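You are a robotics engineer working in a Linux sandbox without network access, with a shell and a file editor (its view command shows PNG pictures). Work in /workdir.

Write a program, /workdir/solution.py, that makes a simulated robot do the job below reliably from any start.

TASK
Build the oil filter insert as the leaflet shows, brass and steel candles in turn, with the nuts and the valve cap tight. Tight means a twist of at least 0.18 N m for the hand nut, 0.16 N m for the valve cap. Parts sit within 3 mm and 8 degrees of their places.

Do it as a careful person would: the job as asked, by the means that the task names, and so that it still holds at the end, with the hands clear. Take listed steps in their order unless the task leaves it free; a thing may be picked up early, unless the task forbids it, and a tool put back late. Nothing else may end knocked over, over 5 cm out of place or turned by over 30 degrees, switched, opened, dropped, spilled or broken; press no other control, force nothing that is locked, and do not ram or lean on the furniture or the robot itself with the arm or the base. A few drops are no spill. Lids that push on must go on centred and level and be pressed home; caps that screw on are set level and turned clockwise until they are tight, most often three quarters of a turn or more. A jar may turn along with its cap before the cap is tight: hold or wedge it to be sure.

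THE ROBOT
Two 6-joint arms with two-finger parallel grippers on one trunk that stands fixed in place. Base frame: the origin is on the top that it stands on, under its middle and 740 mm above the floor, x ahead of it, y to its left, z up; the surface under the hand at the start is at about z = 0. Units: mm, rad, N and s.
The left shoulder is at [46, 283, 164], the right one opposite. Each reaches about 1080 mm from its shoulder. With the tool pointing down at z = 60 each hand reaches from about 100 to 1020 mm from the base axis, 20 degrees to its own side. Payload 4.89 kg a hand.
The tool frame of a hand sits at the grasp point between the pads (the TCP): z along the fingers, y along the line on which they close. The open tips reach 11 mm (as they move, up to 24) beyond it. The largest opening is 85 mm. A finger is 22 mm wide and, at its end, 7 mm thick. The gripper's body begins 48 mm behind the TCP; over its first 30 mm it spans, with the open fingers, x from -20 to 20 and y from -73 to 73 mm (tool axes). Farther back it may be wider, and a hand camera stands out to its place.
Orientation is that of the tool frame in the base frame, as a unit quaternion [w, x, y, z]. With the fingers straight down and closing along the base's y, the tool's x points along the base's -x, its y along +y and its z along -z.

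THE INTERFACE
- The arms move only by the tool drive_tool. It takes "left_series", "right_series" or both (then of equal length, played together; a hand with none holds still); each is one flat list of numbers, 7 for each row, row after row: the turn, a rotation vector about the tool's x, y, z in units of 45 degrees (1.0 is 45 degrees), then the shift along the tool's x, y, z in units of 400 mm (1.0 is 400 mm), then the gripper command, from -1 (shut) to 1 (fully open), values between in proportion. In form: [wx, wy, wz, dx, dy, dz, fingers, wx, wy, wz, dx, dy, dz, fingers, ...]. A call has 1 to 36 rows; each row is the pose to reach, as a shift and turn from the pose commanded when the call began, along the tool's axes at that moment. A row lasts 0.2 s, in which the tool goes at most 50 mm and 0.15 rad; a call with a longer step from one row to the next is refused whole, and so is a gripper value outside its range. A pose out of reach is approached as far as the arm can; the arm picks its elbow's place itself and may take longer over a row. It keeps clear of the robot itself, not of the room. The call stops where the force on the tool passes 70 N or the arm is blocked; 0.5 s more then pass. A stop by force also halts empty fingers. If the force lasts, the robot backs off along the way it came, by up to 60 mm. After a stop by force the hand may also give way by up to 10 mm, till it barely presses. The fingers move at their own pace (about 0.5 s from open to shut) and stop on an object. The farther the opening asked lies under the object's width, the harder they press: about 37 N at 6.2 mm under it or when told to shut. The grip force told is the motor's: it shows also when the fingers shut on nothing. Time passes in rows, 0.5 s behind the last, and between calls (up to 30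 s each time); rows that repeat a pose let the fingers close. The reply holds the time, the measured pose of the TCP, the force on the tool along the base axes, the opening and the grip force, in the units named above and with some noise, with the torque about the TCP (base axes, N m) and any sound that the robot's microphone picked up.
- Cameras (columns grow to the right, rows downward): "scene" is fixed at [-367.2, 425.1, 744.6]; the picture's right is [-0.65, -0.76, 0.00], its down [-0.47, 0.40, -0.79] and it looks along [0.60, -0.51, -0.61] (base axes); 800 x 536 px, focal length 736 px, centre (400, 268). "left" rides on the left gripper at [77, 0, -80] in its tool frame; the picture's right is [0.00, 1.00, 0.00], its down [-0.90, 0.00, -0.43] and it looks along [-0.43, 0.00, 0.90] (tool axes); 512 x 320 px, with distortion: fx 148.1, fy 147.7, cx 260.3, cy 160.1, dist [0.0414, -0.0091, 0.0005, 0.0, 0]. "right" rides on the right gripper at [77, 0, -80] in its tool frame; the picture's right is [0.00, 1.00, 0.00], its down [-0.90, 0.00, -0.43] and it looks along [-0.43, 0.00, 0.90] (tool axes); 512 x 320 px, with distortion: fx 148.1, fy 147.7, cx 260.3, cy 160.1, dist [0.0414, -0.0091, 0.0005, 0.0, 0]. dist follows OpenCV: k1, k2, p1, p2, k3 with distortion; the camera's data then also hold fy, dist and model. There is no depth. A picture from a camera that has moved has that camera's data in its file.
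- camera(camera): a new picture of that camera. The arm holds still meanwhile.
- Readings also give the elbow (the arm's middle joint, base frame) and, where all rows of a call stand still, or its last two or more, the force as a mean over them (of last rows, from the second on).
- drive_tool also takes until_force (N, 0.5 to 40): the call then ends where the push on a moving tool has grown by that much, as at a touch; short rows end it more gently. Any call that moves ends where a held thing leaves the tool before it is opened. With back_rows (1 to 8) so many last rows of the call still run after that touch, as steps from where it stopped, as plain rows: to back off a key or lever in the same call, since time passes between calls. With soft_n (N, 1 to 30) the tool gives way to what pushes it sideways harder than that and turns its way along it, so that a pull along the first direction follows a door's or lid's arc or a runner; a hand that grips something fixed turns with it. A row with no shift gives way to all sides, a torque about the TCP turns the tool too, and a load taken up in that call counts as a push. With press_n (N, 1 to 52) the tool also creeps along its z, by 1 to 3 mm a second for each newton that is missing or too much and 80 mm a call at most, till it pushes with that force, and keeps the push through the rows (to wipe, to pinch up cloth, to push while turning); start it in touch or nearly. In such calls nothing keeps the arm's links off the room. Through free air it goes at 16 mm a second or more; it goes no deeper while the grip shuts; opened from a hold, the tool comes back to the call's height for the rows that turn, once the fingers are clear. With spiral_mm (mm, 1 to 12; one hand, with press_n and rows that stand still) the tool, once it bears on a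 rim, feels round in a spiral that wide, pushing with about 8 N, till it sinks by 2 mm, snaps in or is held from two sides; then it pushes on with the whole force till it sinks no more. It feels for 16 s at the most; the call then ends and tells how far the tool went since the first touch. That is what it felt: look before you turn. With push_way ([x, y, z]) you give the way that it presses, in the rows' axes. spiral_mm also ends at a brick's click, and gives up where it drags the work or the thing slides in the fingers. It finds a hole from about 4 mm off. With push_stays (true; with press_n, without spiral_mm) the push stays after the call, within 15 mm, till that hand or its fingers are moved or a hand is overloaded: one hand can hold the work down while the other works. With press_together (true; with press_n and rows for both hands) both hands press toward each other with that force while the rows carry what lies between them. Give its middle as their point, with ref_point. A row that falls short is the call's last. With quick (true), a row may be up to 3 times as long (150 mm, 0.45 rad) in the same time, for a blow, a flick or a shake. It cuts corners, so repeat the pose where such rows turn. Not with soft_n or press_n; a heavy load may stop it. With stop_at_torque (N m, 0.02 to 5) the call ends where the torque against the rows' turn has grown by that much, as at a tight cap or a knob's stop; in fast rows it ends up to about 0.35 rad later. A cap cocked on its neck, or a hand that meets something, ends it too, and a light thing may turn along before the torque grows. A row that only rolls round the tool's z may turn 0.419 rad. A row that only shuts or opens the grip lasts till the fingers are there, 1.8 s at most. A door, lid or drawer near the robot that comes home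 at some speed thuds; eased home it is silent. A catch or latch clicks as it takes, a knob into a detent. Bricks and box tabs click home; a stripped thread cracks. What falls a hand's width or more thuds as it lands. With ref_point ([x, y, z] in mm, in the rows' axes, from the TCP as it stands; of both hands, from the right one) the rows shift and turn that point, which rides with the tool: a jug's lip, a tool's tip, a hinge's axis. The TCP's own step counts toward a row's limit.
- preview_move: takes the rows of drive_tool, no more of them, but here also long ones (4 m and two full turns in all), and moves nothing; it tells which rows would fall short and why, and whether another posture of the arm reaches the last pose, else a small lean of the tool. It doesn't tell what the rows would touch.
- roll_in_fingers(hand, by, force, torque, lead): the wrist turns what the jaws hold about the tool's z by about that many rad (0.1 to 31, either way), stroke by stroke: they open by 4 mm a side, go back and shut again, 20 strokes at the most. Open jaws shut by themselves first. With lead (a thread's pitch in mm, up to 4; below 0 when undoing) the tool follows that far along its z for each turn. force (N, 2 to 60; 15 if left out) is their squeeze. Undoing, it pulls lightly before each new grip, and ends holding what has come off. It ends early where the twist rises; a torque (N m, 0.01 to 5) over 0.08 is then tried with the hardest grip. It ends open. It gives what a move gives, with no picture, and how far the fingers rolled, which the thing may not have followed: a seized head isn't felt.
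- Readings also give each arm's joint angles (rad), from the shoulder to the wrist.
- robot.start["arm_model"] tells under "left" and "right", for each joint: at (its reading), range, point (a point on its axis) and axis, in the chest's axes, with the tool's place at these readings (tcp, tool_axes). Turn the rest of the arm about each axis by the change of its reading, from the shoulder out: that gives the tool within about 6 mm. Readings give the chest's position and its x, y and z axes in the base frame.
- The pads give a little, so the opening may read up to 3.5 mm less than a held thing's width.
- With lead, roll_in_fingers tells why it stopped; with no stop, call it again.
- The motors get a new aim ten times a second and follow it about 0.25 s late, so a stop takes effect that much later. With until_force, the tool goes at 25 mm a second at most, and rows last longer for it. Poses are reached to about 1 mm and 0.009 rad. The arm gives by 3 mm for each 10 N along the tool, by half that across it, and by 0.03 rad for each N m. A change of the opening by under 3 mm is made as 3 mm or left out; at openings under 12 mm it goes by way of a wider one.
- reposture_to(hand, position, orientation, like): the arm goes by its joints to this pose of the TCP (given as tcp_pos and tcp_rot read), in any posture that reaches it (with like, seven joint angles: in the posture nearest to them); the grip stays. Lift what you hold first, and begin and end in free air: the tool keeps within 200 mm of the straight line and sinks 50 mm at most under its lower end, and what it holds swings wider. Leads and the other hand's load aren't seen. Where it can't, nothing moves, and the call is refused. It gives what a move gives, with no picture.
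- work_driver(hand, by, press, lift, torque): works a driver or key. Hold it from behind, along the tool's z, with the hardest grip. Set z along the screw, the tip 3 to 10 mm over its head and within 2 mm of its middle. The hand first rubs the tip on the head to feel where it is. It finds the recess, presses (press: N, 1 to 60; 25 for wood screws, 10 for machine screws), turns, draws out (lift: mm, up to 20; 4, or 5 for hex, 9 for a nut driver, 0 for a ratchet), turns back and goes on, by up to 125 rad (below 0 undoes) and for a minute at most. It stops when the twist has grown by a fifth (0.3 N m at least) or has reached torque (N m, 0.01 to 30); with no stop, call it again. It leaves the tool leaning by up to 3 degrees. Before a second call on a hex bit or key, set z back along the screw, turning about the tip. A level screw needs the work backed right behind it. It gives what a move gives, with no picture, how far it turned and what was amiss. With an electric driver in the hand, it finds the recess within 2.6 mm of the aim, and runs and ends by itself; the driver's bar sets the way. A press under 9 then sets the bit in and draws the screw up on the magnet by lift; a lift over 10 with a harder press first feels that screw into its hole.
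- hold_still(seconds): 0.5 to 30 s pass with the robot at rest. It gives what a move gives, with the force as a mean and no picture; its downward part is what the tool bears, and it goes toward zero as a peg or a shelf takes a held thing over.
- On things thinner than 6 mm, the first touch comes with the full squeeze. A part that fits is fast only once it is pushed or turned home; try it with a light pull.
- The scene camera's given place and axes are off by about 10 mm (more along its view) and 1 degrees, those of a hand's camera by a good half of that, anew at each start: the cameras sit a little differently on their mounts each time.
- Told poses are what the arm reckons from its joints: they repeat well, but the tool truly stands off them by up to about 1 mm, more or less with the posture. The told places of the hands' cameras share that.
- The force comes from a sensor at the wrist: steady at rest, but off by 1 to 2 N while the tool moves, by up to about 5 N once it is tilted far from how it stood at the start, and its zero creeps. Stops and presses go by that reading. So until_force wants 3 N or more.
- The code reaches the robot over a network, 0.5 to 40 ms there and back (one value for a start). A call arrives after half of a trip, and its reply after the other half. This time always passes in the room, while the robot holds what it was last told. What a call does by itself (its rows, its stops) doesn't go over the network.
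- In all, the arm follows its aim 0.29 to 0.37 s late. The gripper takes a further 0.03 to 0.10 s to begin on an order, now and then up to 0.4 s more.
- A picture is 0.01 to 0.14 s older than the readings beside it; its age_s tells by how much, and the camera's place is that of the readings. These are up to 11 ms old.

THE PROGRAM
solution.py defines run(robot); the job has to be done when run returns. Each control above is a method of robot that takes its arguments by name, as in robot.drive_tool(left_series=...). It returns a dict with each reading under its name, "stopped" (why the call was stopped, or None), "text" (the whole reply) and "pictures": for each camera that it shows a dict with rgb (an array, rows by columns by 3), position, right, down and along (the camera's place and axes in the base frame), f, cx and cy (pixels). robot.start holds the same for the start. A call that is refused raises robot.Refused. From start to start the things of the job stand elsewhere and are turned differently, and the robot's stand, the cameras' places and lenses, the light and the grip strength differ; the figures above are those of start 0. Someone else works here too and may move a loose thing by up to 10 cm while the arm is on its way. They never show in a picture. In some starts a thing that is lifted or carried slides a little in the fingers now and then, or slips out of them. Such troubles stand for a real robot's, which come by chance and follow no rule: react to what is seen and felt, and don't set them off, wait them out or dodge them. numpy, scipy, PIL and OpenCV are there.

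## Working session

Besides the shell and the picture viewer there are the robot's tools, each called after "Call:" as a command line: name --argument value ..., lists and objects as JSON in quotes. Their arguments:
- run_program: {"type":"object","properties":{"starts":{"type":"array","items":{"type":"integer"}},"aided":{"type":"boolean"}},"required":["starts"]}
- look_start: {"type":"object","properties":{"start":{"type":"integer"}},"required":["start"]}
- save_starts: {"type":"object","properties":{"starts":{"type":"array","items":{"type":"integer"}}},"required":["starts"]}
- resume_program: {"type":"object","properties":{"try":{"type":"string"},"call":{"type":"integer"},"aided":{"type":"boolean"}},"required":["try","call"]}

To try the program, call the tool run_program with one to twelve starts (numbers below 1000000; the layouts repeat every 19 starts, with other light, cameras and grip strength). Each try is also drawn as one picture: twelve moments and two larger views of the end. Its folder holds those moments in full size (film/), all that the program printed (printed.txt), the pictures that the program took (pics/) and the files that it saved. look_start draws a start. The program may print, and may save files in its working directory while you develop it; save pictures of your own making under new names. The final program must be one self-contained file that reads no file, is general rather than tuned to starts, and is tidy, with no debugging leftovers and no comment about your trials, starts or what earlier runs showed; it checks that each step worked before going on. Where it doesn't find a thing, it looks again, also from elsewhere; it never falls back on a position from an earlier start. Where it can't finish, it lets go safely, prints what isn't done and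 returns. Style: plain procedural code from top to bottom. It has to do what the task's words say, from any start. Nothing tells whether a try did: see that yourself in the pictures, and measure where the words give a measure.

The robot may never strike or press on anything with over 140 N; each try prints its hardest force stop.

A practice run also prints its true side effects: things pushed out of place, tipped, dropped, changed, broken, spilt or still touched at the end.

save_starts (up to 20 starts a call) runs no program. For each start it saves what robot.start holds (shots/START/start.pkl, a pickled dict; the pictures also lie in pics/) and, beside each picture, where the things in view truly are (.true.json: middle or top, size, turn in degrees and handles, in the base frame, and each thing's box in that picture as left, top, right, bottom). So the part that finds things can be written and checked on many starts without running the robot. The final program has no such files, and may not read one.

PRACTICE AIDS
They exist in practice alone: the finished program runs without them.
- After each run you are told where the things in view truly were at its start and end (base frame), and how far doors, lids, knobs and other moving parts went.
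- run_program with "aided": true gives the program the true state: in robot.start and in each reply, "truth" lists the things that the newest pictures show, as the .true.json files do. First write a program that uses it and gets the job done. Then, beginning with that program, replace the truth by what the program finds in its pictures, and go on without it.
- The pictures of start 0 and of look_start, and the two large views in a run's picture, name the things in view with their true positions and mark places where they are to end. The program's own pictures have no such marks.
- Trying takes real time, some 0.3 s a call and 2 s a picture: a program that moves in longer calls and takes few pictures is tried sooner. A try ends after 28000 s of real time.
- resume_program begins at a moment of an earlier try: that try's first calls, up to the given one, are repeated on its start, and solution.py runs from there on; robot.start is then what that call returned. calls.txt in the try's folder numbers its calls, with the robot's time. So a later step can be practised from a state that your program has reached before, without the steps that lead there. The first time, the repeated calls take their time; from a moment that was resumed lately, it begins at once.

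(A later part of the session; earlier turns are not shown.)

```bash
cd /workdir && cat src/50_motion.py
```

```text
# ---------------------------------------------------------------- moving
# A pose is x, y, z of the TCP, then yaw, pitch and roll; with no pitch and roll the fingers point straight down.

def pose_at(place, z, yaw, pitch=0.0, roll=0.0):
    return np.array([place[0], place[1], z, yaw, pitch, roll], float)


def pose_axes(pose):
    return upright(pose[3]) @ Rotation.from_rotvec([pose[5], pose[4], 0], degrees=True).as_matrix()


def pose_of(place, axes, near_yaw):
    """The pose with this place and these axes whose yaw is nearest to the one given."""
    down = np.array([0, 0, -1.0])
    level = Rotation.align_vectors([down], [axes[:, 2]])[0].as_matrix() @ axes
    yaw = near_yaw + (np.degrees(np.arctan2(-level[1, 0], -level[0, 0])) - near_yaw + 180) % 360 - 180
    roll, pitch, _ = Rotation.from_matrix(upright(yaw).T @ axes).as_rotvec(degrees=True)
    return np.r_[place, yaw, pitch, roll]


def shoulder(hand):
    return np.array([60.0, 420.0 * SIDE[hand]])


def arm_yaw(hand, place):
    """The yaw at which the last joint is in the middle of its range, with the hand over this place."""
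    dx, dy = place[:2] - shoulder(hand)
    return np.degrees(np.arctan2(dy, dx) + SIDE[hand] * np.arcsin(min(1.0, 133 / np.hypot(dx, dy))))


def adopt_readings(hand):
    """Take the measured pose as the commanded one, as the robot does after a stop."""
    place, axes = tool_pose(hand)
    joints = now[hand + "_joint angles"]
    aim[hand].update(place=place, axes=axes, pose=pose_of(place, axes, SIDE[hand] * np.degrees(joints[6] - joints[0])))


def rows_for(hand, poses):
    rows, turn = [], np.zeros(3)
    for pose in poses:
        # Past half a turn, the rotation vector keeps growing instead of flipping over.
        short = Rotation.from_matrix(aim[hand]["axes"].T @ pose_axes(pose)).as_rotvec()
        turn = min(short, short * (1 - 2 * np.pi / max(np.linalg.norm(short), 1e-6)),
                   key=lambda option: np.linalg.norm(option - turn))
        shift = aim[hand]["axes"].T @ (pose[:3] - aim[hand]["place"]) / 400
        rows += [*turn / (np.pi / 4), *shift, aim[hand]["width"] / 42.6 - 1]
    return {hand + "_series": [float(value) for value in rows]}


def between(start, waypoints, step, turn):
    """Poses along the waypoints, at most so many mm and degrees apart."""
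    poses = []
    for end in waypoints:
        count = int(np.ceil(max(np.linalg.norm((end - start)[:3]) / step, np.linalg.norm((end - start)[3:]) / turn, 0.5)))
        poses += [start + (end - start) * (k + 1) / count for k in range(count)]
        start = end
    return poses


def move(robot, hand, *waypoints, step=42.0, **options):
    """Drive a hand through the waypoints. True if it got there with nothing stopping it."""
    poses = between(aim[hand]["pose"], waypoints, step, 7.5)
    poses.append(poses[-1])
    while poses:
        count = 36
        while abs(np.array(poses[:count])[:, 3] - aim[hand]["pose"][3]).max() > 170:
            count -= 1
        batch, poses = poses[:count], poses[count:]
        reply = robot.drive_tool(**rows_for(hand, batch), **options)
        now.update(reply)
        end = batch[-1]
        place, axes = tool_pose(hand)
        error = Rotation.from_matrix(pose_axes(end).T @ axes).as_rotvec()
        if reply["stopped"] or np.linalg.norm(place - end[:3]) > 6 or np.linalg.norm(error) > 0.04:
            log("stop", hand, end, place, reply["stopped"], now[hand + "_wrist_force"])
            adopt_readings(hand)
            return False
        # The arm lands a little off its aim each time; the readings slowly correct the belief about that aim.
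        trust = 0.3 if np.linalg.norm(end[:3] - aim[hand]["pose"][:3]) > 10 and not poses and not options else 0.0
        aim[hand].update(pose=end, place=end[:3] + trust * (place - end[:3]),
                         axes=pose_axes(end) @ Rotation.from_rotvec(trust * error).as_matrix())
    return True


def raised(pose, by):
    return pose + (0, 0, by, 0, 0, 0)


def set_fingers(robot, hand, width):
    """Open or shut the fingers on the spot; gives the opening that they came to."""
    aim[hand]["width"] = float(np.clip(width, 0, 85.2))
    now.update(robot.drive_tool(**{hand + "_series": [0, 0, 0, 0, 0, 0, aim[hand]["width"] / 42.6 - 1]}))
    return now[hand + "_width"]


def hang(hand):
    """How far the fingers, or what they hold, may reach under the TCP."""
    return max(25.0, np.linalg.norm(job["held"]["foot"])) + 8 if job["held"] and hand == job["hand"] else 25.0


def at_height(pose, z):
    """The pose at this height on the way down to a pose: straight over it, or back along the hand's lean beside a column."""
    beside = min(np.linalg.norm(pose[:2] - shoulder(hand)) for hand in SIDE) < 190
    return np.r_[pose[:2] - beside * (z - pose[2]) * pose_axes(pose)[:2, 2], z, pose[3:]]


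def route(hand, pose, extra=0.0):
    """Waypoints to a pose by way of a height that clears the work and stays under the parked hand."""
    start = aim[hand]["pose"]
    first, last = (at_height(end, np.clip(end[2], SAFE + hang(hand) + extra, 300)) for end in (start, pose))
    # The hand crosses over and turns well clear of the mast and the leaflet, and swings round the arm's own column.
    near, far = (np.r_[np.clip(end[0], 150, 520), end[1:]] for end in (first, last))
    way = [first, near, far, last, pose]
    line = far[:2] - near[:2]
    share = np.clip((shoulder(hand) - near[:2]) @ line / max(line @ line, 1), 0, 1)
    middle = near + share * (far - near)
    away = middle[:2] - shoulder(hand)
    if 0 < share < 1 and np.linalg.norm(away) < 300:
        middle[:2] = shoulder(hand) + away * 300 / np.linalg.norm(away)
        way.insert(2, middle)
    return [point for k, point in enumerate(way) if np.abs(point - ([start] + way)[k]).max() > 0.01] or [pose]


def reachable(robot, hand, waypoints):
    """Whether the arm can follow the waypoints, and keeps off the room and the other arm with all that it carries."""
    hull, solids = gripper_points(aim[hand]["width"]), robot_solids(hand)
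    if job["held"] and hand == job["hand"]:
        rim = circle(job["held"]["foot"], KINDS[job["held"]["kind"]]["radius"], 24, job["held"]["axes"])
        hull = np.vstack([hull, rim[:, :3]])
    if any(clearance(hand, pose, hull, solids) < -1 for pose in between(waypoints[0], waypoints, 30, 15)[1:]):
        log("  no room on the way", hand, waypoints[-1])
        return False
    try:
        poses = between(aim[hand]["pose"], waypoints, 150, 30)
        return "fall short" not in robot.preview_move(**rows_for(hand, poses))["text"]
    except robot.Refused:
        return False


def rise(robot, hand):
    """Go up out of the work, slowly at first."""
    start, top = aim[hand]["pose"], SAFE + hang(hand) + 5
    if top > start[2]:
        move(robot, hand, at_height(start, min(start[2] + 25, top)), step=10)
        move(robot, hand, at_height(start, top))


def park_pose(hand):
    """High over the table, with the upper arm upright and its housing turned away from the work."""
    return pose_at((411, 222 * SIDE[hand]), 620, 0)


def park(robot, hand):
    return any(move(robot, hand, *route(hand, park_pose(hand), extra)) for extra in (35, 100))


def take_turn(robot, hand):
    """Make this the working hand; the other one gets out of its way."""
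    if job["hand"] not in (None, hand):
        park(robot, job["hand"])
    job["hand"] = hand


def look(robot, hand):
    return make_view(hand, robot.camera(camera=hand)["pictures"][hand], now[hand + "_width"])


# ---------------------------------------------------------------- what stands in the way

def built_place(degrees):
    return job["base"][:2] if degrees is None else on_ring(job["base"], degrees)


def filter_solids():
    """The base and what is built on it, as upright cylinders (x, y, radius, foot, top)."""
    solids = [(*job["base"][:2], RIM - 1, 0, DECK - 1)]
    solids += [(*on_ring(job["base"], degrees), 4, DECK, STUD_TOP - 1) for degrees in (0, 120, 240)]
    for kind, degrees in job["built"]:
        place, seat = built_place(degrees), KINDS[kind]["seat"]
        solids.append((*place, KINDS[kind]["radius"] - 0.5, seat, seat + KINDS[kind]["face"] - 1))
        if kind == "plate" or "candle" in kind:
            solids.append((*place, 12 if kind == "plate" else 3, seat, seat + KINDS[kind]["height"] - 1))
    return solids


def held_pose(tool):
    """The held part's foot and axes in the base frame."""
    return tool[0] + tool[1] @ job["held"]["foot"], tool[1] @ job["held"]["axes"]


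def held_solids(view):
    if job["held"] is None:
        return []
    shape, foot = KINDS[job["held"]["kind"]], held_pose(view["tool"])[0]
    return [(*foot[:2], shape["radius"] + 1.5, foot[2], foot[2] + shape["face"])]


def part_solids(part):
    shape, rest = KINDS[part["kind"]], part["rest"]
    if part["way"] is None:
        return [(*part["place"], shape["radius"], rest, rest + shape["face"]),
                (*part["place"], 14 if part["kind"] == "plate" else 4, rest, rest + shape["height"])]
    foot, axes = part_pose(part)
    return [(*(foot + along * axes[:, 2])[:2], shape["radius"] + 1, rest, rest + 2 * shape["radius"])
            for along in np.arange(5, shape["height"], 7)]


def loose_solids(but=None):
    return [solid for part in job["loose"] if part is not but for solid in part_solids(part)]


def robot_solids(hand):
    """The camera mast, both columns, and the shoulder and upper arm of the arm that is parked while this hand works."""
    other = OTHER[hand]
    inward = heading(arm_yaw(other, park_pose(other)) - 90 * SIDE[other])
    return TRUNK + [(*shoulder(hand), 62, 0, 230)] + [(*(shoulder(other) + k * inward), 62, 0, 650) for k in (0, 80, 155)]


def all_solids(hand, but=None):
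    return filter_solids() + loose_solids(but) + job["rack"] + robot_solids(hand)


def gripper_points(width):
    """Points about 7 mm apart all over the gripper, its camera and the wrist, in the tool frame."""
    bodies, points = gripper_boxes(width), []
    for x, y, z in (((45, 105), (-25, 25), (-66, -110)), ((-38, 38), (-55, 55), (-70, -130)),
                    ((-40, 40), (-40, 40), (-130, -230))):
        bodies.append(np.array([(a, b, c) for c in z for b in y for a in x]))
    for body in bodies:
        corners = body.reshape(2, 2, 2, 3)
        shares = [np.linspace(0, 1, 2 + int(np.linalg.norm(np.diff(corners, axis=k), axis=3).max() / 7)) for k in range(3)]
        block = np.einsum("ia,jb,kc,ijkd->abcd", *[np.array([1 - share, share]) for share in shares], corners)
        skin = np.ones(block.shape[:3], bool)
        skin[1:-1, 1:-1, 1:-1] = False
        points.append(block[skin])
    return np.vstack(points)


def arm_balls(hand, pose):
    """The elbow and the wrist's links at this pose, as balls (x, y, z, radius)."""
    back = -pose_axes(pose)[:, 2]
    wrist = pose[:3] + 242 * back
    yaw = arm_yaw(hand, wrist)
    ahead, left = np.r_[heading(yaw), 0], np.r_[heading(yaw + 90), 0]
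    link = np.cross(left, back) / np.linalg.norm(np.cross(left, back))
    root = np.r_[shoulder(hand), 164]
    out, up = (wrist - 100 * link - root) @ ahead, (wrist - 100 * link - root)[2]
    span = np.hypot(out, up)
    slope = np.arctan2(up, out) + np.arccos(np.clip((425 ** 2 + span ** 2 - 392 ** 2) / (2 * 425 * span), -1, 1))
    elbow = root + 425 * (np.cos(slope) * ahead + (0, 0, np.sin(slope))) - 27 * SIDE[hand] * left
    corners = root + out * ahead + (0, 0, up) + 13 * SIDE[hand] * left, wrist - 100 * link, wrist + 10 * link
    links = np.vstack([np.linspace(*corners[:2], 4), np.linspace(*corners[1:], 4)[1:]])
    return np.vstack([np.r_[elbow, 57], np.insert(links, 3, 43, axis=1)])


def room_gaps(points):
    """How far each point is from the wall on the right and its two ribs, the post behind the table, and the leaflet."""
    x, y, z = points.T
    ribs = [np.hypot(np.maximum(abs(x - at) - 28, 0), np.maximum(y - job["edge"], 0)) for at in (-246, 515)]
    foot, yaw, half = job["leaflet"]
    behind, aside = ((points[:, :2] - foot) @ heading(yaw + turn) for turn in (0, 90))
    leaflet = np.max([abs(aside) - half, 0.47 * z - 0.88 * behind, z - 270], 0)
    return np.min([y - job["edge"] + 68, *ribs, 668 - x, leaflet], 0)


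def clearance(hand, pose, hull, solids):
    """The least gap between the arm with this hull, at this pose and on the way down to it, and the things round it."""
    balls = np.vstack([np.insert(pose[:3] + hull @ pose_axes(pose).T, 3, 0, axis=1), arm_balls(hand, pose)])
    x, y, z, size = balls.T
    gap = min((z - size)[np.r_[hull[:, 2] < -40, size[len(hull):] > 0]].min() - 4, (room_gaps(balls[:, :3]) - size).min() - 5)
    for at_x, at_y, radius, _, top in solids:
        gap = min(gap, (np.maximum(np.sqrt((x - at_x) ** 2 + (y - at_y) ** 2) - radius, z - top) - size).min())
    return gap


def map_room(views):
    """Find the table's right edge, where the wall begins, and the foot of the leaflet, which is 420 mm wide."""
    grid = make_grid((480, -150), (280, 650), 4.0)
    table = level_maps(views, grid, 0.0)["blue"]
    ys = grid[0, :, 1]
    job["edge"] = min(NEAR_EDGE, max(ys[(table[grid[:, 0, 0] < 460].mean(0) < 0.15) & (ys < -400)], default=ys[0]) + 4)
    spots, sightings = make_grid((0, 0), (40, 248), 4.0), []
    for yaw in range(-8, 9):
        behind, aside = spots @ heading(yaw), abs(spots @ heading(yaw + 90))
        pattern = (abs(behind) < 30) * (aside < 240) * np.where((behind > 0) & (aside < 210), -1, 1)
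        score = cv2.filter2D(table, -1, pattern.astype(np.float32)) * (abs(grid[..., 0] - 540) < 90)
        sightings.append((*best_cell(score, grid), yaw))
    foot, _, yaw = max(sightings, key=lambda sighting: sighting[1])
    job["leaflet"] = (foot, yaw, 212)
    log("room", job["edge"], job["leaflet"])


def map_rack(views, middle, half):
    """Find the washers' wooden rack, if it is in this window of the table: a rail with a cross foot at each end."""
    shape = np.array([(k, 0) for k in range(-84, 85, 6)] + [(end, k) for end in (-88, 88) for k in range(-24, 25, 8)])
    grid, spots, sightings = make_grid(middle, np.add(half, 100), 2.0), make_grid((0, 0), 110, 2.0), []
    wood = level_maps(views, grid, KINDS["washer"]["rest"])["wood"]
    for yaw in range(0, 180, 2):
        turned = shape @ spun(yaw)[:2, :2].T
        apart = np.linalg.norm(spots[:, :, None] - turned, axis=3).min(2)
        on, beside = apart < 6, (apart > 12) & (apart < 18)
        place, score = best_cell(cv2.filter2D(wood, -1, (on / on.sum() - beside / beside.sum()).astype(np.float32)), grid)
        sightings.append((score, place + turned))
    score, rack = max(sightings, key=lambda sighting: sighting[0])
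    log("rack", score, rack[14], rack[28] - rack[0])
    if score > 0.3:
        job["rack"] = [(*spot, 6.5, 0, 14) for spot in rack]
```

```bash
cd /workdir && cat src/60_survey.py
```

```text
# ---------------------------------------------------------------- looking over the table

def look_from(robot, hand, poses):
    """Views from those of the poses that the hand can reach."""
    take_turn(robot, hand)
    views = []
    for pose in poses:
        way = route(hand, pose)
        if reachable(robot, hand, way) and move(robot, hand, *way):
            views.append(look(robot, hand))
    return views


def sweep(robot, hand, z):
    """Views of this hand's half of the table."""
    stops = ((340, 400, 90), (520, 420, 0), (520, 190, 0), (470, -20, -50), (320, 20, -60), (200, 120, -80), (290, 210, 20))
    return look_from(robot, hand, [pose_at((x, y * SIDE[hand]), z, yaw * SIDE[hand]) for x, y, yaw in stops])


def stand_for(hand, spot, least):
    """The place nearest to a spot between the mast and the leaflet that is at least so far from the arm's column."""
    away = np.clip(spot, (150, -900), (520, 900)) - shoulder(hand)
    return shoulder(hand) + away * np.clip(np.linalg.norm(away), least, 720) / np.linalg.norm(away)


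def clear_pose(hand, pose):
    """The pose, raised as far as it takes to keep the hand off the things on the table."""
    hull, solids = gripper_points(aim[hand]["width"]), all_solids(hand)
    while pose[2] < SAFE + 25 and clearance(hand, pose, hull, solids) < 10:
        pose = raised(pose, 15)
    return pose


def circle_round(robot, hand, middle, z):
    """Views of a spot from four sides at this height, or from as near to that as the arm can stand."""
    views = []
    for least in (280, 400):
        stand = stand_for(hand, middle, least)
        yaws = arm_yaw(hand, stand) + np.array([-135, -45, 45, 135])
        if aim[hand]["pose"][3] > yaws.mean():
            yaws = yaws[::-1]
        if len(views) < 3:
            views += look_from(robot, hand, [clear_pose(hand, pose_at(stand, z, yaw)) for yaw in yaws])
    return views


def views_round(robot, middle, z):
    """Views of a spot from the hand that suits it best."""
    hand = min(SIDE, key=lambda hand: abs(np.linalg.norm(middle - shoulder(hand)) - 420) + 150 * (hand != job["hand"]))
    return circle_round(robot, hand, middle, z) or circle_round(robot, OTHER[hand], middle, z)


def inspect(robot, part):
    """Find out from close by which way up a short part is. True if it is there at all."""
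    views, support = views_round(robot, part["place"], part["rest"] + 2 * KINDS[part["kind"]]["radius"] + 38), 0
    if views:
        seen, support = fit_attitude(views, part, filter_solids() + loose_solids(part))
        part.update(seen)
    part["doubt"] = False
    log("inspected", part, support)
    return support > 0.48


def missing():
    """How many parts of each kind are neither built, held nor known to stand somewhere."""
    known = [part["kind"] for part in job["loose"] + [job["held"]] if part] + [kind for kind, _ in job["built"]]
    return {kind: shape["count"] - known.count(kind) for kind, shape in KINDS.items() if shape["count"] > known.count(kind)}


def forget(part):
    job["loose"] = [other for other in job["loose"] if other is not part]


def take_stock(robot, views, middle, half):
    """Forget the parts in a window of the table that the views no longer show there, and find the missing ones."""
    map_rack(views, middle, half)
    for part in list(job["loose"]):
        if (abs(part["place"] - middle) <= half).all():
            seen, support = fit_loose(nearest_views(views, part["place"]), part, filter_solids() + loose_solids(part))
            if support < 0.35 or np.linalg.norm(seen["place"] - part["place"]) > 4:
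                log("GONE", part, seen["place"], support)
                forget(part)
    fresh = (part for part in detect(views, middle, half) if part["kind"] in missing()
             and all(np.linalg.norm(part["place"] - place) > 12 for place in job["blank"]))
    job["blank"] = job["blank"][-12:]
    for part in islice(fresh, 3):
        job["blank"].append(part["place"])
        if inspect(robot, part) and not any(overlap(part, other) for other in job["loose"]):
            job["blank"].pop()
            job["loose"].append(part)
    log("stock: missing", missing())


def look_again(robot, middle):
    """Take stock of what stands round a spot. Gives the views."""
    views = views_round(robot, middle, SAFE + 55)
    if views:
        take_stock(robot, views, middle, 135)
    return views


def search_table(robot):
    """Take stock of the whole table, from another height than the last time."""
    job["sweeps"] += 1
    hands, z = sorted(SIDE, key=lambda hand: hand != job["hand"]), (215, 180, 250)[job["sweeps"] % 3]
    views = [view for hand in hands for view in sweep(robot, hand, z)]
    if views:
        take_stock(robot, views, table_middle(), TABLE)


def calibrate_on_base(robot, hand, views):
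    """Find the base, starting from this hand's views, and calibrate its camera on it. Gives the close views, or none."""
    for attempt in range(3):
        views = sweep(robot, hand, 220 + 40 * attempt) if attempt else views
        rough = spot_base(views, (320, 0), (230, 400))[0][:2]
        stand = stand_for(hand, rough, 300 + 60 * attempt)
        stops = [(0, 0, 165, 120), (0, 0, 165, 0), (0, 0, 165, -120), (60, 70, 245, -60), (0, -70, 245, 60)]
        close = look_from(robot, hand, [pose_at(stand + (dx, dy), z, arm_yaw(hand, stand) + turn * SIDE[hand])
                                        for dx, dy, z, turn in stops])
        pose, support = calibrate(close, rough) if len(close) > 3 else (None, 0)
        log("calibrated", hand, pose, support, calibration[hand])
        if support > 0.5:
            job["base"] = pose
            return close
        calibration[hand] = np.zeros(6)
    return []


def survey(robot):
    """Map the room, calibrate both cameras and find every part. False if the base isn't found."""
    sweeps = {hand: sweep(robot, hand, 215) for hand in SIDE}
    views = sweeps["left"] + sweeps["right"]
    map_room(views)
    for hand in ("right", "left"):
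        close = calibrate_on_base(robot, hand, sweeps[hand])
        if not close:
            return False
        views += close
    map_room(views)
    take_stock(robot, views, table_middle(), TABLE)
    # The parts are laid out the right way up.
    for part in job["loose"]:
        part["doubt"] &= part["way"] is not None
    return True


def has_plate():
    return ("plate", None) in job["built"]


def filter_outline(pose, view):
    """The edges of the filter as it is built so far that tell where it stands."""
    if has_plate():
        line = plate_outline(np.r_[pose[:2], KINDS["plate"]["seat"]], spun(pose[2]))[0]
        line = np.vstack([line] + [circle(np.r_[on_ring(pose, degrees), STUD_TOP], 2.85, 20) for degrees in (0, 120, 240)])
    else:
        line = base_outline(pose)[0]
    return line, np.ones(len(line))


def screens():
    """The base and all else that may hide an edge of the filter, a little wider than they are."""
    return [(x, y, radius + 1.5, foot, top) for x, y, radius, foot, top in filter_solids()] + loose_solids()


def fit_filter(views, reaches=(3, 2, 1.5, 1.2)):
    """The filter's pose in the views, starting from where it is thought to be, and the support of its outline."""
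    return fit(views, filter_outline, job["base"], (3, 3, 3), reaches, screens()[1:] + held_solids(views[-1]))


def refit_filter(view):
    """Bring the filter's pose up to date from a view. False if it isn't where it was."""
    pose, support = fit_filter([view])
    log("  filter", pose - job["base"], support)
    if support < 0.38:
        return False
    job["base"] = pose
    return True


def find_filter(robot, hand):
    """Look for the filter round where it last stood."""
    last = job["base"]
    for lift in (30, 110):
        views = circle_round(robot, hand, last[:2], SAFE + hang(hand) + lift)
        if not views:
            continue
        grid = make_grid(last[:2], 220, 1.5)
        maps = level_maps(views, grid, PLATE_TOP if has_plate() else DECK)
        place = best_cell(ring_score(maps, RIM) + (not has_plate()) * band_mean(maps, "green", 0, RIM), grid)[0]
        fits = []
        for turn in range(-56, 57, 8):
            job["base"] = np.r_[place, last[2] + turn]
            fits.append(fit_filter(views, (4, 3, 2, 1.5)))
        job["base"], support = max(fits, key=lambda found: found[1])
        log("FILTER found", job["base"], support, "was", last)
        if support > 0.42:
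            return True
        job["base"] = last
    return False
```

```bash
cd /workdir && cat src/70_pick.py
```

```text
# ---------------------------------------------------------------- picking up

def grip_width(kind):
    return 29.0 if kind == "plate" else 2 * KINDS[kind]["radius"]


def has_top(kind):
    """Whether a part's two ends differ."""
    return "under" in KINDS[kind] or "candle" in kind


def way_near(part, yaw):
    """Of the two ways along a lying part, the one nearer to this yaw."""
    return yaw + (part["way"] - yaw + 90) % 180 - 90


def grasp_pose(part, yaw, pitch, along=0):
    """The pose at which the shut fingertips are as far down a part as its kind wants, so far along from its middle.

    A part that lies is taken across, at the yaw nearest to the one given.
    """
    shape, lean = KINDS[part["kind"]], abs(np.sin(np.radians(pitch)))
    ground = PLATE if part["kind"] == "plate" else PLATE_TOP * (part["rest"] >= PLATE_TOP)
    floor, corner = ground + min(2, shape["height"] - 5), 0
    if part["way"] is None:
        # Leaning pads reach down a low part with their lower corner.
        z = part["rest"] + shape["face"] - shape["grip"] - 3 * part["flipped"]
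        corner = np.clip(11 - (z - floor) / lean, 0, 8) if pitch else 0
        pose = pose_at(part["place"] + along * heading(yaw), max(z, floor + (11 - corner) * lean), yaw, pitch)
    else:
        yaw = way_near(part, yaw)
        place = part["place"] + max(along - 8 * lean, 7.5 - shape["face"] / 2) * heading(yaw)
        pose = pose_at(place, max(ground + shape["radius"] - 6, floor + 11 * lean), yaw, pitch)
    pose[:3] -= pose_axes(pose) @ (-np.sign(pitch) * corner, 0, fingertip(grip_width(part["kind"])))
    return pose


def wrist_reach(hand, pose):
    return np.linalg.norm(pose[:2] - 250 * pose_axes(pose)[:2, 2] - shoulder(hand))


def grasp_yaws(hand, part, pitch):
    """The yaws to choose from. A lying part can be stood up only by a hand that leans toward its top."""
    middle = arm_yaw(hand, part["place"])
    if part["way"] is None:
        return middle + np.arange(-160, 161, 10)
    step = 360 if pitch and has_top(part["kind"]) else 180
    return [yaw for yaw in part["way"] + np.arange(-720, 721, step) if abs(yaw - middle) < 165]


def grasp_manners(part, rank):
    """The hand's lean and its shift from the part's middle: the best ones at rank 0, the last resorts at rank 2."""
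    if part["way"] is None and not part["flipped"]:
        return [[(0, 0)], [(0, 7), (0, -7), (-15, 0), (15, 0), (25, 0)], [(-35, 0), (-25, 0), (35, 0), (45, 0)]][rank]
    shifts = (0, 16, -16, 30, -30) if KINDS[part["kind"]]["face"] > 50 else (0, 7)[:rank]
    return list(product([(), (RAISING,), (0,)][rank], shifts))


def grasp_options(part, rank):
    """Ways to take a part that leave room for the arm and haven't failed twice, each with a score."""
    for hand, (pitch, along), play in product(SIDE, grasp_manners(part, rank), (12, 7)):
        failed = [grasp[0] for place, grasp in job["failed"]
                  if grasp[1] == pitch and np.linalg.norm(place - part["place"]) < 8]
        width = grip_width(part["kind"]) + play
        hull, solids = gripper_points(width), [solid for solid in all_solids(hand, part) if solid[4] >= part["rest"]]
        for yaw in grasp_yaws(hand, part, pitch) if len(failed) < 2 else ():
            pose = grasp_pose(part, yaw, pitch, along)
            reach = wrist_reach(hand, pose)
            gap = clearance(hand, pose, hull, solids) if 230 < reach < 860 else -9
            effort = (abs(yaw - aim[hand]["pose"][3]) + abs(yaw - arm_yaw(hand, pose))) / 150 + (hand != job["hand"])
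            awkward = 5 * ramp(reach, 290, 230) + 4 * ramp(reach, 650, 860) + 2 * (play < 10) + abs(along) / 8
            awkward += 5 if pitch == RAISING else abs(pitch) / 5 + 2 * (along != 0)
            if gap > -1:
                again = 8 * any(abs(yaw - other) < 50 for other in failed) + 20 * (hand == job["shunned"])
                yield min(gap, 12) + 0.1 * min(gap, 30) - effort - awkward - again, part, hand, width, (yaw, pitch, along)


def plan_grasp(robot, parts):
    """Choose among these parts the part, hand, opening and grasp with the most room that the arm can reach.

    Leaning and off-centre grasps come in only where no plain one is good enough.
    """
    options, refused = [], []
    for rank, least in enumerate((5, 0, -99)):
        options += [option for part in parts for option in grasp_options(part, rank)]
        for score, part, hand, width, grasp in sorted(options, key=lambda option: -option[0]):
            choice = (id(part), hand, grasp[1])
            if score < least or any(choice == other and abs(grasp[0] - yaw) < 25 for other, yaw in refused):
                continue
            take_turn(robot, hand)
            aim[hand]["width"] = width
            pose = grasp_pose(part, *grasp)
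            if reachable(robot, hand, route(hand, pose, max(pose[2], 60))):
                log("grasp", part["kind"], part["place"], part["way"], hand, np.array(grasp), width, "score", score, "refused", len(refused))
                return part, hand, width, grasp
            refused.append((choice, grasp[0]))
    return None


def approach(robot, part, hand, grasp):
    """Come down round a part in two looks. Gives the views, or None if the part isn't there or the way is blocked."""
    views, over = [], max(solid[4] for solid in part_solids(part)) + 34
    if not move(robot, hand, *route(hand, at_height(grasp_pose(part, *grasp), SAFE + 25))):
        return None
    for least in (0.22, 0.35):
        if views and not move(robot, hand, at_height(grasp_pose(part, *grasp), over), step=6, until_force=8):
            return None
        views.append(look(robot, hand))
        seen, support = max((fit_loose(views[-1:], part, filter_solids() + loose_solids(part), (4, 3, 2, 1.5, 1.2)[first:])
                             for first in (0, 2)), key=lambda found: found[1])
        log(" seen", seen["place"] - part["place"], seen["way"], support)
        if support < least:
            return None
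        part.update(seen)
    pose = grasp_pose(part, *grasp)
    move(robot, hand, at_height(pose, over - 5), pose, step=5, until_force=6)
    return views if aim[hand]["pose"][2] < pose[2] + 3 else None


def push_lines(part):
    """Straight pushes that take a part to an open spot: how good its grasp is there, where the push begins, and its shift."""
    own, others = np.array(part_solids(part)), np.array(filter_solids() + loose_solids() + job["rack"] + TRUNK)

    def room(shift):
        apart = np.linalg.norm((own[:, :2] + shift)[:, None] - others[:, :2], axis=2) - own[:, 2:3] - others[:, 2]
        return min(apart.min(), (room_gaps(np.insert(own[:, :2] + shift, 2, 0, axis=1)) - own[:, 2]).min())

    ways = range(0, 360, 45) if part["way"] is None else part["way"] + np.arange(0, 360, 90)
    for way, length in product(map(heading, ways), (60, 110)):
        moved = {**part, "place": part["place"] + length * way}
        on_table = (abs(moved["place"] - table_middle()) < TABLE - 60).all()
        if on_table and min(room(share * way) for share in range(10, length + 1, 10)) > min(room(0), 0) - 2:
            grasps = grasp_options(moved, 2 * (part["way"] is not None or part["flipped"]))
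            back = ((own[:, :2] - part["place"]) @ way - own[:, 2]).min() - 17
            score = max([grasp[0] for grasp in grasps], default=-20) - length / 50
            yield score, part["place"] + back * way, (length + 8) * way


def push_options(part):
    """Ways to push a part with the shut fingers, low down or over the rack: score, hand, first and last pose."""
    hull, heights = gripper_points(0), (4, 17)[:1 + (part_solids(part)[0][4] > 17)]
    for (score, start, shift), hand in product(push_lines(part), SIDE):
        solids = all_solids(hand)
        for turn, pitch, z in product(range(-135, 136, 45), (0, 25, -25), heights):
            first = pose_at(start, z + 4 * (pitch != 0), arm_yaw(hand, start) + turn, pitch)
            first[:3] -= fingertip(0) * pose_axes(first)[:, 2]
            poses = np.linspace(first, first + np.r_[shift, 0, 0, 0, 0], 5)
            gap = min(clearance(hand, pose, hull, solids) if 240 < wrist_reach(hand, pose) < 840 else 0 for pose in poses)
            if gap > 1:
                yield score + min(gap, 10) / 2 - abs(pitch) / 12 - z / 5 - abs(turn) / 100, hand, first, poses[-1]


def nudge(robot, part):
    """Push a part that leaves no room for a grasp into the open, and look where it has got to. True if that was tried."""
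    forget(part)
    for _, hand, first, last in sorted(push_options(part), key=lambda option: -option[0])[:40]:
        take_turn(robot, hand)
        aim[hand]["width"] = 0.0
        if reachable(robot, hand, route(hand, first, 30) + [last]):
            log("NUDGE", hand, first, last)
            if (move(robot, hand, *route(hand, at_height(first, SAFE + 25)))
                    and move(robot, hand, first, step=5, until_force=6)):
                move(robot, hand, last, step=4, until_force=10)
            rise(robot, hand)
            look_again(robot, part["place"] + (last - first)[:2])
            return True
    return False


def pick(robot, kind):
    """Take a part of this kind and lift it a little. True if the working hand then holds it."""
    parts = [part for part in job["loose"] if part["kind"] == kind]
    for part in parts:
        if part["doubt"]:
            inspect(robot, part)
    plan = plan_grasp(robot, parts)
    if plan is None:
        log("NO GRASP", kind)
        if not any(nudge(robot, part) for part in parts if part["rest"] == 0):
            job["blank"] += [part["place"] for part in parts]
            job["loose"] = [part for part in job["loose"] if part["kind"] != kind]
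        job["failed"] = []
        return False
    part, hand, width, grasp = plan
    if part["way"] is not None and not has_top(kind):
        part["way"] = grasp[0]
    views = approach(robot, part, hand, grasp)
    forget(part)
    if views and abs(set_fingers(robot, hand, 0) - grip_width(kind)) < 2:
        (tool, axes), (foot, own) = tool_pose(hand), part_pose(part)
        foot = axes.T @ (foot - tool) * (1, 0, 1)
        own = axes.T @ (spun(plate_spin(views, part["place"])) if kind == "plate" else own)
        log(" shut", now[hand + "_width"], now[hand + "_finger_force"], foot)
        job["held"] = {"kind": kind, "foot": foot, "axes": own, "taken": (foot, own),
                       "askew": own[2, 2] > -0.99 or grasp[2] != 0}
        move(robot, hand, at_height(aim[hand]["pose"], aim[hand]["pose"][2] + 20), step=10)
        if holding(hand):
            return True
    log("PICK FAILED", bool(views), now[hand + "_width"])
    job["held"] = None
    job["failed"].append((part["place"], grasp))
    set_fingers(robot, hand, width)
    rise(robot, hand)
    look_again(robot, part["place"])
    return False


def holding(hand):
    return job["held"] is not None and now[hand + "_width"] > grip_width(job["held"]["kind"]) - 4


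def plate_spin(views, place):
    """The yaw of one of the stud holes of the plate that lies here; they are the three smallest of its nine."""
    grid = make_grid(place, RIM, 1.0)
    maps = level_maps(views, grid, PLATE)
    small, large = ring_score(maps, STUD_HOLE), ring_score(maps, TIP_HOLE)
    yaws, studs = pattern_yaw(small - large, grid, place, RING, np.array([0, 120, 240]))
    _, holes = pattern_yaw(small + large, grid, place, RING, np.arange(0, 360, 40))
    return yaws[np.argmax(studs + 2 * holes)]


def measure_held(view):
    """See how the part sits in the fingers now. False if it has slid or swung so far that it wants a new grip."""
    held, (tool, axes) = job["held"], view["tool"]
    kind, long = held["kind"], not is_short(held["kind"])

    def placed(change):
        turn = Rotation.from_rotvec(change[3:], degrees=True).as_matrix()
        return pivot + change[:3] + turn @ (held["taken"][0] - pivot), turn @ held["taken"][1]

    def outline(change, view):
        foot, own = placed(change)
        if kind == "plate":
            return plate_outline(tool + axes @ foot, axes @ own)
        return part_outline(kind, tool + axes @ foot, axes @ own, view)

    pivot, spin = np.array([0, 0, fingertip(grip_width(kind)) - 6]), 2 * (kind == "plate")
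    change, support = fit([view], outline, np.zeros(6), (0.3, 0.5, 0.6, 0.2, 0.5, spin), (3, 2, 1.5, 1.2, 1.2))
    # A part that is still held has slid by less than the pads overlapped it.
    most = fingertip(grip_width(kind)) - held["taken"][0][2] + KINDS[kind]["face" if kind != "plate" else "height"] - 1
    near, far = [(change, support)], [(change, 0)]
    for slide, swing in product(np.arange(0, most, 3), (0, -7, 7) if long else (0,)):
        found = fit([view], outline, (0, 0, slide, 0, swing, 0), (0.4, 0.5, 2, 1, 4 if long else 0.5, spin), (3, 2, 1.2))
        if found[0][2] < most:
            (far if np.linalg.norm(placed(found[0])[0] - placed(change)[0]) > 2.5 else near).append(found)
    (other, better), support = max(far, key=lambda found: found[1]), max(found[1] for found in near)
    slid = better > support + 0.15
    held["foot"], held["axes"] = placed(other if slid else change)
    log("  held", kind, change, support, "SLID" if slid else "other", other, better)
    return not slid and support > 0.25
```

```bash
cd /workdir && cat src/80_place.py src/90_run.py
```

```text
# ---------------------------------------------------------------- putting in place

def carrying_pose(place, z, yaw, way=None, flipped=False):
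    """The tool's pose at about this yaw that rests the held part at this place and height, upright unless told otherwise."""
    held = job["held"]
    foot, own = part_pose(loose_part(held["kind"], place, z, way, flipped))
    axes = Rotation.align_vectors([own[:, 2]], [upright(yaw) @ held["axes"][:, 2]])[0].as_matrix() @ upright(yaw)
    return pose_of(foot - axes @ held["foot"], axes, yaw)


def foot_height(hand):
    return held_pose(tool_pose(hand))[0][2]


def lowered(hand, z):
    """The pose straight under the present one at which the held part's foot is at this height."""
    return raised(aim[hand]["pose"], tool_pose(hand)[0][2] - aim[hand]["pose"][2] + z - foot_height(hand))


def release(robot, hand):
    set_fingers(robot, hand, grip_width(job["held"]["kind"]) + 8)
    job["held"] = None
    rise(robot, hand)


def resting_options(hand):
    """Ways to put the held part on a free spot of the table: the part as it would rest, and the poses that it takes.

    A part that is held across the fingers can only be laid down, so that the hand can then lean in and stand it up.
    """
    kind, (across, _, down) = job["held"]["kind"], job["held"]["axes"][:, 2]
    spots, others = make_grid((320, 0), (140, 400), 20).reshape(-1, 2), np.array(all_solids(hand))
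    spots = spots[room_gaps(np.insert(spots, 2, 0, axis=1)) > KINDS[kind]["radius"] + 7]
    room = (np.linalg.norm(spots[:, None] - others[:, :2], axis=2) - others[:, 2]).min(1) - KINDS[kind]["radius"]
    score = np.minimum(room, 70) - abs(np.linalg.norm(spots - shoulder(hand), axis=1) - 400) / 6
    score -= np.linalg.norm(spots - aim[hand]["pose"][:2], axis=1) / 40
    for index in [index for index in np.argsort(-score) if room[index] > 25][:60]:
        spot = spots[index]
        for yaw in sorted(arm_yaw(hand, spot) + np.arange(-150, 151, 30), key=lambda yaw: abs(yaw - aim[hand]["pose"][3])):
            if abs(down) > 0.65:
                yield loose_part(kind, spot, 0.0, None, down > 0), [carrying_pose(spot, 0, yaw, None, down > 0)]
            elif room[index] > KINDS[kind]["height"] / 2 + 10:
                part = loose_part(kind, spot, 0.0, yaw + 180 * (across > 0))
                for raising in grasp_yaws(hand, part, RAISING):
                    yield part, [carrying_pose(spot, 0, yaw, part["way"]), grasp_pose(part, raising, RAISING)]


def set_down(robot, hand):
    """Put the held part on the table where it is easy to take again. True if it is there.

    If no such spot can be reached, the part is lowered where it is till it touches, and let go.
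    """
    hull, solids = gripper_points(grip_width(job["held"]["kind"]) + 12), all_solids(hand)
    roomy = ((part, poses) for part, poses in resting_options(hand)
             if all(270 < wrist_reach(hand, pose) < 800 and clearance(hand, pose, hull, solids) > 8 for pose in poses))
    for part, poses in islice(roomy, 150):
        if all(reachable(robot, hand, route(hand, pose)) for pose in poses):
            if move(robot, hand, *route(hand, raised(poses[0], 30))):
                move(robot, hand, raised(poses[0], -15), step=2, until_force=4)
            log("set down", part, poses[0], held_pose(tool_pose(hand))[0], holding(hand))
            if not holding(hand) or aim[hand]["pose"][2] > poses[0][2] + 25:
                return False
            job["loose"].append(part)
            release(robot, hand)
            return True
    log("NO SPOT")
    job["shunned"] = hand
    move(robot, hand, lowered(hand, -3), step=4, until_force=4)
    release(robot, hand)
    return False


def plate_yaw(near):
    """The tool's yaw, nearest to the one given, at which the held plate's stud holes are over the studs."""
    hole = upright(0) @ job["held"]["axes"][:, 0]
    return near + (job["base"][2] - np.degrees(np.arctan2(hole[1], hole[0])) - near + 60) % 120 - 60


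def plan_placing(robot, hand, kind, degrees):
    """The yaw with the most room for the hand at the part's seat; for a thread, one that leaves a long first turn."""
    place, shape, options = built_place(degrees), KINDS[kind], []
    depth = shape.get("deep", shape["seat"])
    hull = gripper_points(grip_width(kind) + 8)
    solids = [solid for solid in all_solids(hand) if np.hypot(*(solid[:2] - place)) > 1]
    middle = arm_yaw(hand, place)
    yaws = middle + np.arange(-150, 151, 10)
    if kind == "plate":
        yaws = [yaw for yaw in plate_yaw(0) + np.arange(-480, 481, 120) if abs(yaw - middle) < 150]
    for yaw in yaws:
        gap = clearance(hand, carrying_pose(place, depth, yaw), hull, solids)
        facing = heading(yaw) @ (job["base"][:2] - place) / RING
        short = 9 * ("pitch" in shape and yaw < middle + 55)
        options.append((min(gap, 7) + 1.5 * facing - abs(yaw - aim[hand]["pose"][3]) / 200 - short, gap, yaw))
    for _, gap, yaw in sorted(options, reverse=True):
        if gap > -2 and reachable(robot, hand, route(hand, carrying_pose(place, depth, yaw))):
            log("place", kind, degrees, round(yaw), "gap", round(gap, 1))
            return yaw
    return None


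def bring_over(robot, hand, kind, degrees):
    """Carry the held part to just over its seat and line it up by sight. True if it got there."""
    mouth = KINDS[kind]["mouth"]
    for _ in range(2):
        yaw = plan_placing(robot, hand, kind, degrees)
        if yaw is None:
            log("NO PLACING")
            job["shunned"] = hand
            return False
        # The plate would hide the base, so it stops short of it for the look, and is put down for a search.
        aside = 105 * heading(yaw) * (kind == "plate")
        if not move(robot, hand, *route(hand, carrying_pose(built_place(degrees) + aside, SAFE + 8, yaw))):
            return False
        view = look(robot, hand)
        if not measure_held(view):
            return False
        if refit_filter(view):
            break
        if kind == "plate":
            set_down(robot, hand)
        if not (find_filter(robot, hand) and holding(hand)):
            return False
    else:
        return False
    if kind == "plate":
        yaw = plate_yaw(yaw)
        if not move(robot, hand, carrying_pose(built_place(degrees), SAFE + 8, yaw)):
            return False
    if mouth < 100:
        if not move(robot, hand, carrying_pose(built_place(degrees), mouth + 24, yaw), step=25):
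            return False
        view = look(robot, hand)
        if not (measure_held(view) and refit_filter(view)):
            return False
    return move(robot, hand, carrying_pose(built_place(degrees), mouth + 4, yaw), step=6, until_force=8)


def insert(robot, hand, kind):
    """Push the held part down into its seat, feeling for the way in if it catches. True if it went all the way."""
    shape = KINDS[kind]
    depth = shape.get("deep", shape["seat"])
    log("  off", held_pose(tool_pose(hand))[0])
    move(robot, hand, lowered(hand, max(depth - 2, shape["mouth"] - 16)), step=1.5, until_force=12)
    log("  first", held_pose(tool_pose(hand))[0], now[hand + "_wrist_force"])
    if holding(hand) and foot_height(hand) > max(depth + 2.5, shape["mouth"] - 12):
        now.update(robot.drive_tool(**rows_for(hand, [aim[hand]["pose"]] * 3), press_n=8, spiral_mm=4))
        adopt_readings(hand)
        log("  SPIRAL", now["stopped"], held_pose(tool_pose(hand))[0], now[hand + "_wrist_force"], now["clock"])
    if holding(hand) and foot_height(hand) > depth + 1.5:
        move(robot, hand, lowered(hand, depth - 2), step=4, until_force=10)
        log("  second", held_pose(tool_pose(hand))[0], now[hand + "_wrist_force"])
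    # A washer that catches on its stud slides on by itself once it is let go.
    return holding(hand) and foot_height(hand) < depth + (13 if kind == "washer" else 2.5)


# ---------------------------------------------------------------- screwing on

def twist(hand):
    """How far the wrist's last joint is turned clockwise from the middle of its range, in rad."""
    return -SIDE[hand] * now[hand + "_joint angles"][6]


def roll(robot, hand, angle, step, sink, **options):
    """Turn the hand clockwise about its own axis, in steps of at most so many rad, while it sinks by so many mm.

    Gives the angle that it turned and whether the twist stopped it.
    """
    count, start = int(np.clip(np.ceil(max(abs(angle) / step, abs(sink) / 0.5)), 1, 36)), twist(hand)
    rows = [[0, 0, share * angle / (np.pi / 4), 0, 0, share * np.clip(sink, -18, 18) / 400, aim[hand]["width"] / 42.6 - 1]
            for share in np.arange(1, count + 1) / count]
    now.update(robot.drive_tool(**{hand + "_series": np.ravel(rows).tolist()}, **options))
    adopt_readings(hand)
    log("   roll %.2f" % angle, "twist %.2f" % twist(hand), tool_pose(hand)[0], now[hand + "_wrist_force"], now[hand + "_moment"][2], now[hand + "_width"], now[hand + "_finger_force"], now["stopped"])
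    return twist(hand) - start, "torque" in (now["stopped"] or "")


def seated_pose(kind, degrees, yaw):
    """The pose at which the fingers hold a part that is home."""
    return grasp_pose(loose_part(kind, built_place(degrees), KINDS[kind]["seat"]), yaw, 0)


def regrip(robot, hand, kind, degrees, start):
    """Let go of a nut or the cap, turn the wrist back to this twist and grip again. True if the fingers found it."""
    set_fingers(robot, hand, grip_width(kind) + 10)
    roll(robot, hand, start - twist(hand), 0.41, aim[hand]["pose"][2] - seated_pose(kind, degrees, 0)[2] - 1.5)
    return abs(set_fingers(robot, hand, 0) - grip_width(kind)) < 2


def tighten(robot, hand, kind):
    """Turn in small steps till the wrist has twice held well over the twist that counts as tight. True if it is tight.

    A weak grip slips round before that; a brisk turn then gets the most out of it.
    """
    twists, tight = [0.0, 0.0], KINDS[kind]["tight"]
    while len(twists) < 26:
        roll(robot, hand, 0.07, 0.035, 0)
        twists.append(now[hand + "_moment"][2])
        if sorted(twists)[-2] > tight + 0.09:
            break
    else:
        roll(robot, hand, 2.9 - twist(hand), 0.41, 0, stop_at_torque=0.3)
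    log("  tighten", np.array(twists), now[hand + "_finger_force"])
    return max(twists) > tight


def run_down(robot, hand, kind, degrees, to_go):
    """Run a nut or the cap down its thread stroke by stroke, by about so many rad, and tighten it. True if it is tight.

    Where it jams more than a turn too soon, it is backed off by a stroke and tried again.
    """
    lead = KINDS[kind]["pitch"] * 5.8 / (2 * np.pi)
    for _ in range(14):
        if not regrip(robot, hand, kind, degrees, -2.9):
            return False
        turned, stopped = roll(robot, hand, 5.8, 0.41, lead, stop_at_torque=0.15)
        to_go -= turned
        if stopped and to_go > 2 * np.pi:
            log("JAMMED", to_go)
            if regrip(robot, hand, kind, degrees, 2.9):
                turned = roll(robot, hand, -5.8, 0.41, -lead, stop_at_torque=0.5)[0]
                to_go = min(to_go - turned, 2 * np.pi * KINDS[kind]["turns"])
        elif stopped and regrip(robot, hand, kind, degrees, -2.0) and tighten(robot, hand, kind):
            return True
    return False


def screw_on(robot, hand, kind, degrees):
    """Start a nut or the cap on its thread under a light push and run it down. True if it is tight."""
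    turned = roll(robot, hand, 2.9 - twist(hand), 0.3, 0, press_n=6, stop_at_torque=0.15)[0]
    return run_down(robot, hand, kind, degrees, 2 * np.pi * KINDS[kind]["turns"] - turned)


def retighten(robot, kind, degrees):
    """Come down on a nut or the cap that is already on and tighten it once more. True if it is tight."""
    for _ in range(4):
        hand, place = job["hand"], built_place(degrees)
        yaw = arm_yaw(hand, place) + 60
        aim[hand]["width"] = grip_width(kind) + 12
        way = route(hand, at_height(seated_pose(kind, degrees, yaw), SAFE + 30))
        if not (reachable(robot, hand, way) and move(robot, hand, *way)):
            take_turn(robot, OTHER[hand])
        elif not refit_filter(look(robot, hand)):
            find_filter(robot, hand)
        else:
            tight = (move(robot, hand, seated_pose(kind, degrees, yaw), step=5, until_force=8)
                     and abs(set_fingers(robot, hand, 0) - grip_width(kind)) < 2
                     and (tighten(robot, hand, kind) or run_down(robot, hand, kind, degrees, 0)))
            set_fingers(robot, hand, grip_width(kind) + 10)
            rise(robot, hand)
            if tight:
                return True
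    return False


# ---------------------------------------------------------------- one part from the table to its place

def fetch(robot, kind):
    """Get a part of this kind into the fingers, upright and straight from above. True if the working hand then holds it."""
    for _ in range(3):
        if job["held"] is None:
            if not any(part["kind"] == kind for part in job["loose"]):
                search_table(robot)
            if not pick(robot, kind):
                return False
        if not job["held"]["askew"]:
            return True
        if not set_down(robot, job["hand"]):
            return False
    return False


def seen_at(views, kind, degrees, height):
    """How well the views show this part at its place in the filter, with its foot at this height."""
    spot = np.r_[built_place(degrees), height]
    _, support = fit(views, lambda at, view: part_outline(kind, at, np.eye(3), view), spot,
                     (2, 2, 0.5), (2, 1.5, 1.2), screens())
    log("  seated", kind, spot, support)
    return support


def is_home(robot, view, kind, degrees, inserted):
    """Find out where the part has gone, from a view with the fingers empty. True if it is in its place."""
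    shape, place = KINDS[kind], view["tool"][0][:2]
    over_seat = np.linalg.norm(place - built_place(degrees)) < 10
    if over_seat and not inserted and "pitch" in shape:
        if seen_at([view], kind, degrees, shape["deep"]) > 0.45:
            job["loose"].append(loose_part(kind, built_place(degrees), shape["deep"]))
            return False
    elif over_seat:
        # The poppet sinks out of sight in the plate's neck.
        if kind == "poppet" and inserted or seen_at([view], kind, degrees, shape["seat"]) > (0.35 if inserted else 0.55):
            return True
    log("DROPPED" if not inserted else "UNSEATED")
    views = look_again(robot, place)
    if kind not in missing():
        return False
    return inserted or over_seat and (kind == "poppet" or bool(views) and seen_at(views, kind, degrees, shape["seat"]) > 0.55)


def fit_part(robot, kind, degrees):
    """Fetch a part and put it in its place, trying again where that fails. True if it is home."""
    threaded = "pitch" in KINDS[kind]
    for _ in range(10):
        inserted = fetch(robot, kind) and bring_over(robot, job["hand"], kind, degrees) and insert(robot, job["hand"], kind)
        hand = job["hand"]
        tight = inserted and threaded and screw_on(robot, hand, kind, degrees)
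        if not inserted and holding(hand):
            log("PLACE FAILED", now[hand + "_width"], tool_pose(hand)[0])
            rise(robot, hand)
            set_down(robot, hand)
        if inserted or job["held"] and not holding(hand):
            release(robot, hand)
            view = look(robot, hand)
            if is_home(robot, view, kind, degrees, inserted):
                job["built"].append((kind, degrees))
                job["shunned"] = None
                refit_filter(view)
                return not threaded or tight or retighten(robot, kind, degrees)
    return False

# ---------------------------------------------------------------- the job

def begin(robot):
    now.update(robot.start)
    for hand in SIDE:
        aim[hand] = {"width": 85.2}
        adopt_readings(hand)
    for hand in sorted(SIDE, key=lambda hand: aim[hand]["pose"][1] * SIDE[hand]):
        park(robot, hand)
    return survey(robot)


def build(robot):
    """Take the leaflet's steps in their order. Gives what went wrong, or None."""
    for kind, degrees in STEPS[len(job["built"]):]:
        checkpoint()
        if not fit_part(robot, kind, degrees):
            return "a %s could not be fitted" % kind
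        # Each nut draws the plate down a little and so eases the others.
        if (kind, degrees) == ("nut", 240) and not all([retighten(robot, "nut", nut) for nut in (0, 120, 240)]):
            return "a nut could not be tightened"
    return None


def finish(robot, trouble):
    """Put down what is still held, take the hands away and tell how the job stands."""
    if job["held"] is not None:
        set_down(robot, job["hand"])
    if job["held"] is not None:
        release(robot, job["hand"])
    if job["hand"]:
        park(robot, job["hand"])
    if trouble:
        left_over = ", ".join(kind for kind, _ in STEPS[len(job["built"]):])
        print("Not done: %s. Not in place: %s." % (trouble, left_over or "nothing"))
    else:
        print("The filter insert is built; its nuts and cap are tight.")


def run(robot):
    try:
        trouble = build(robot) if begin(robot) else "the filter base was not found"
    except robot.Refused as refusal:
        log("CRASH", refusal)
        trouble = "a move was refused (%s)" % refusal
    finish(robot, trouble)
```

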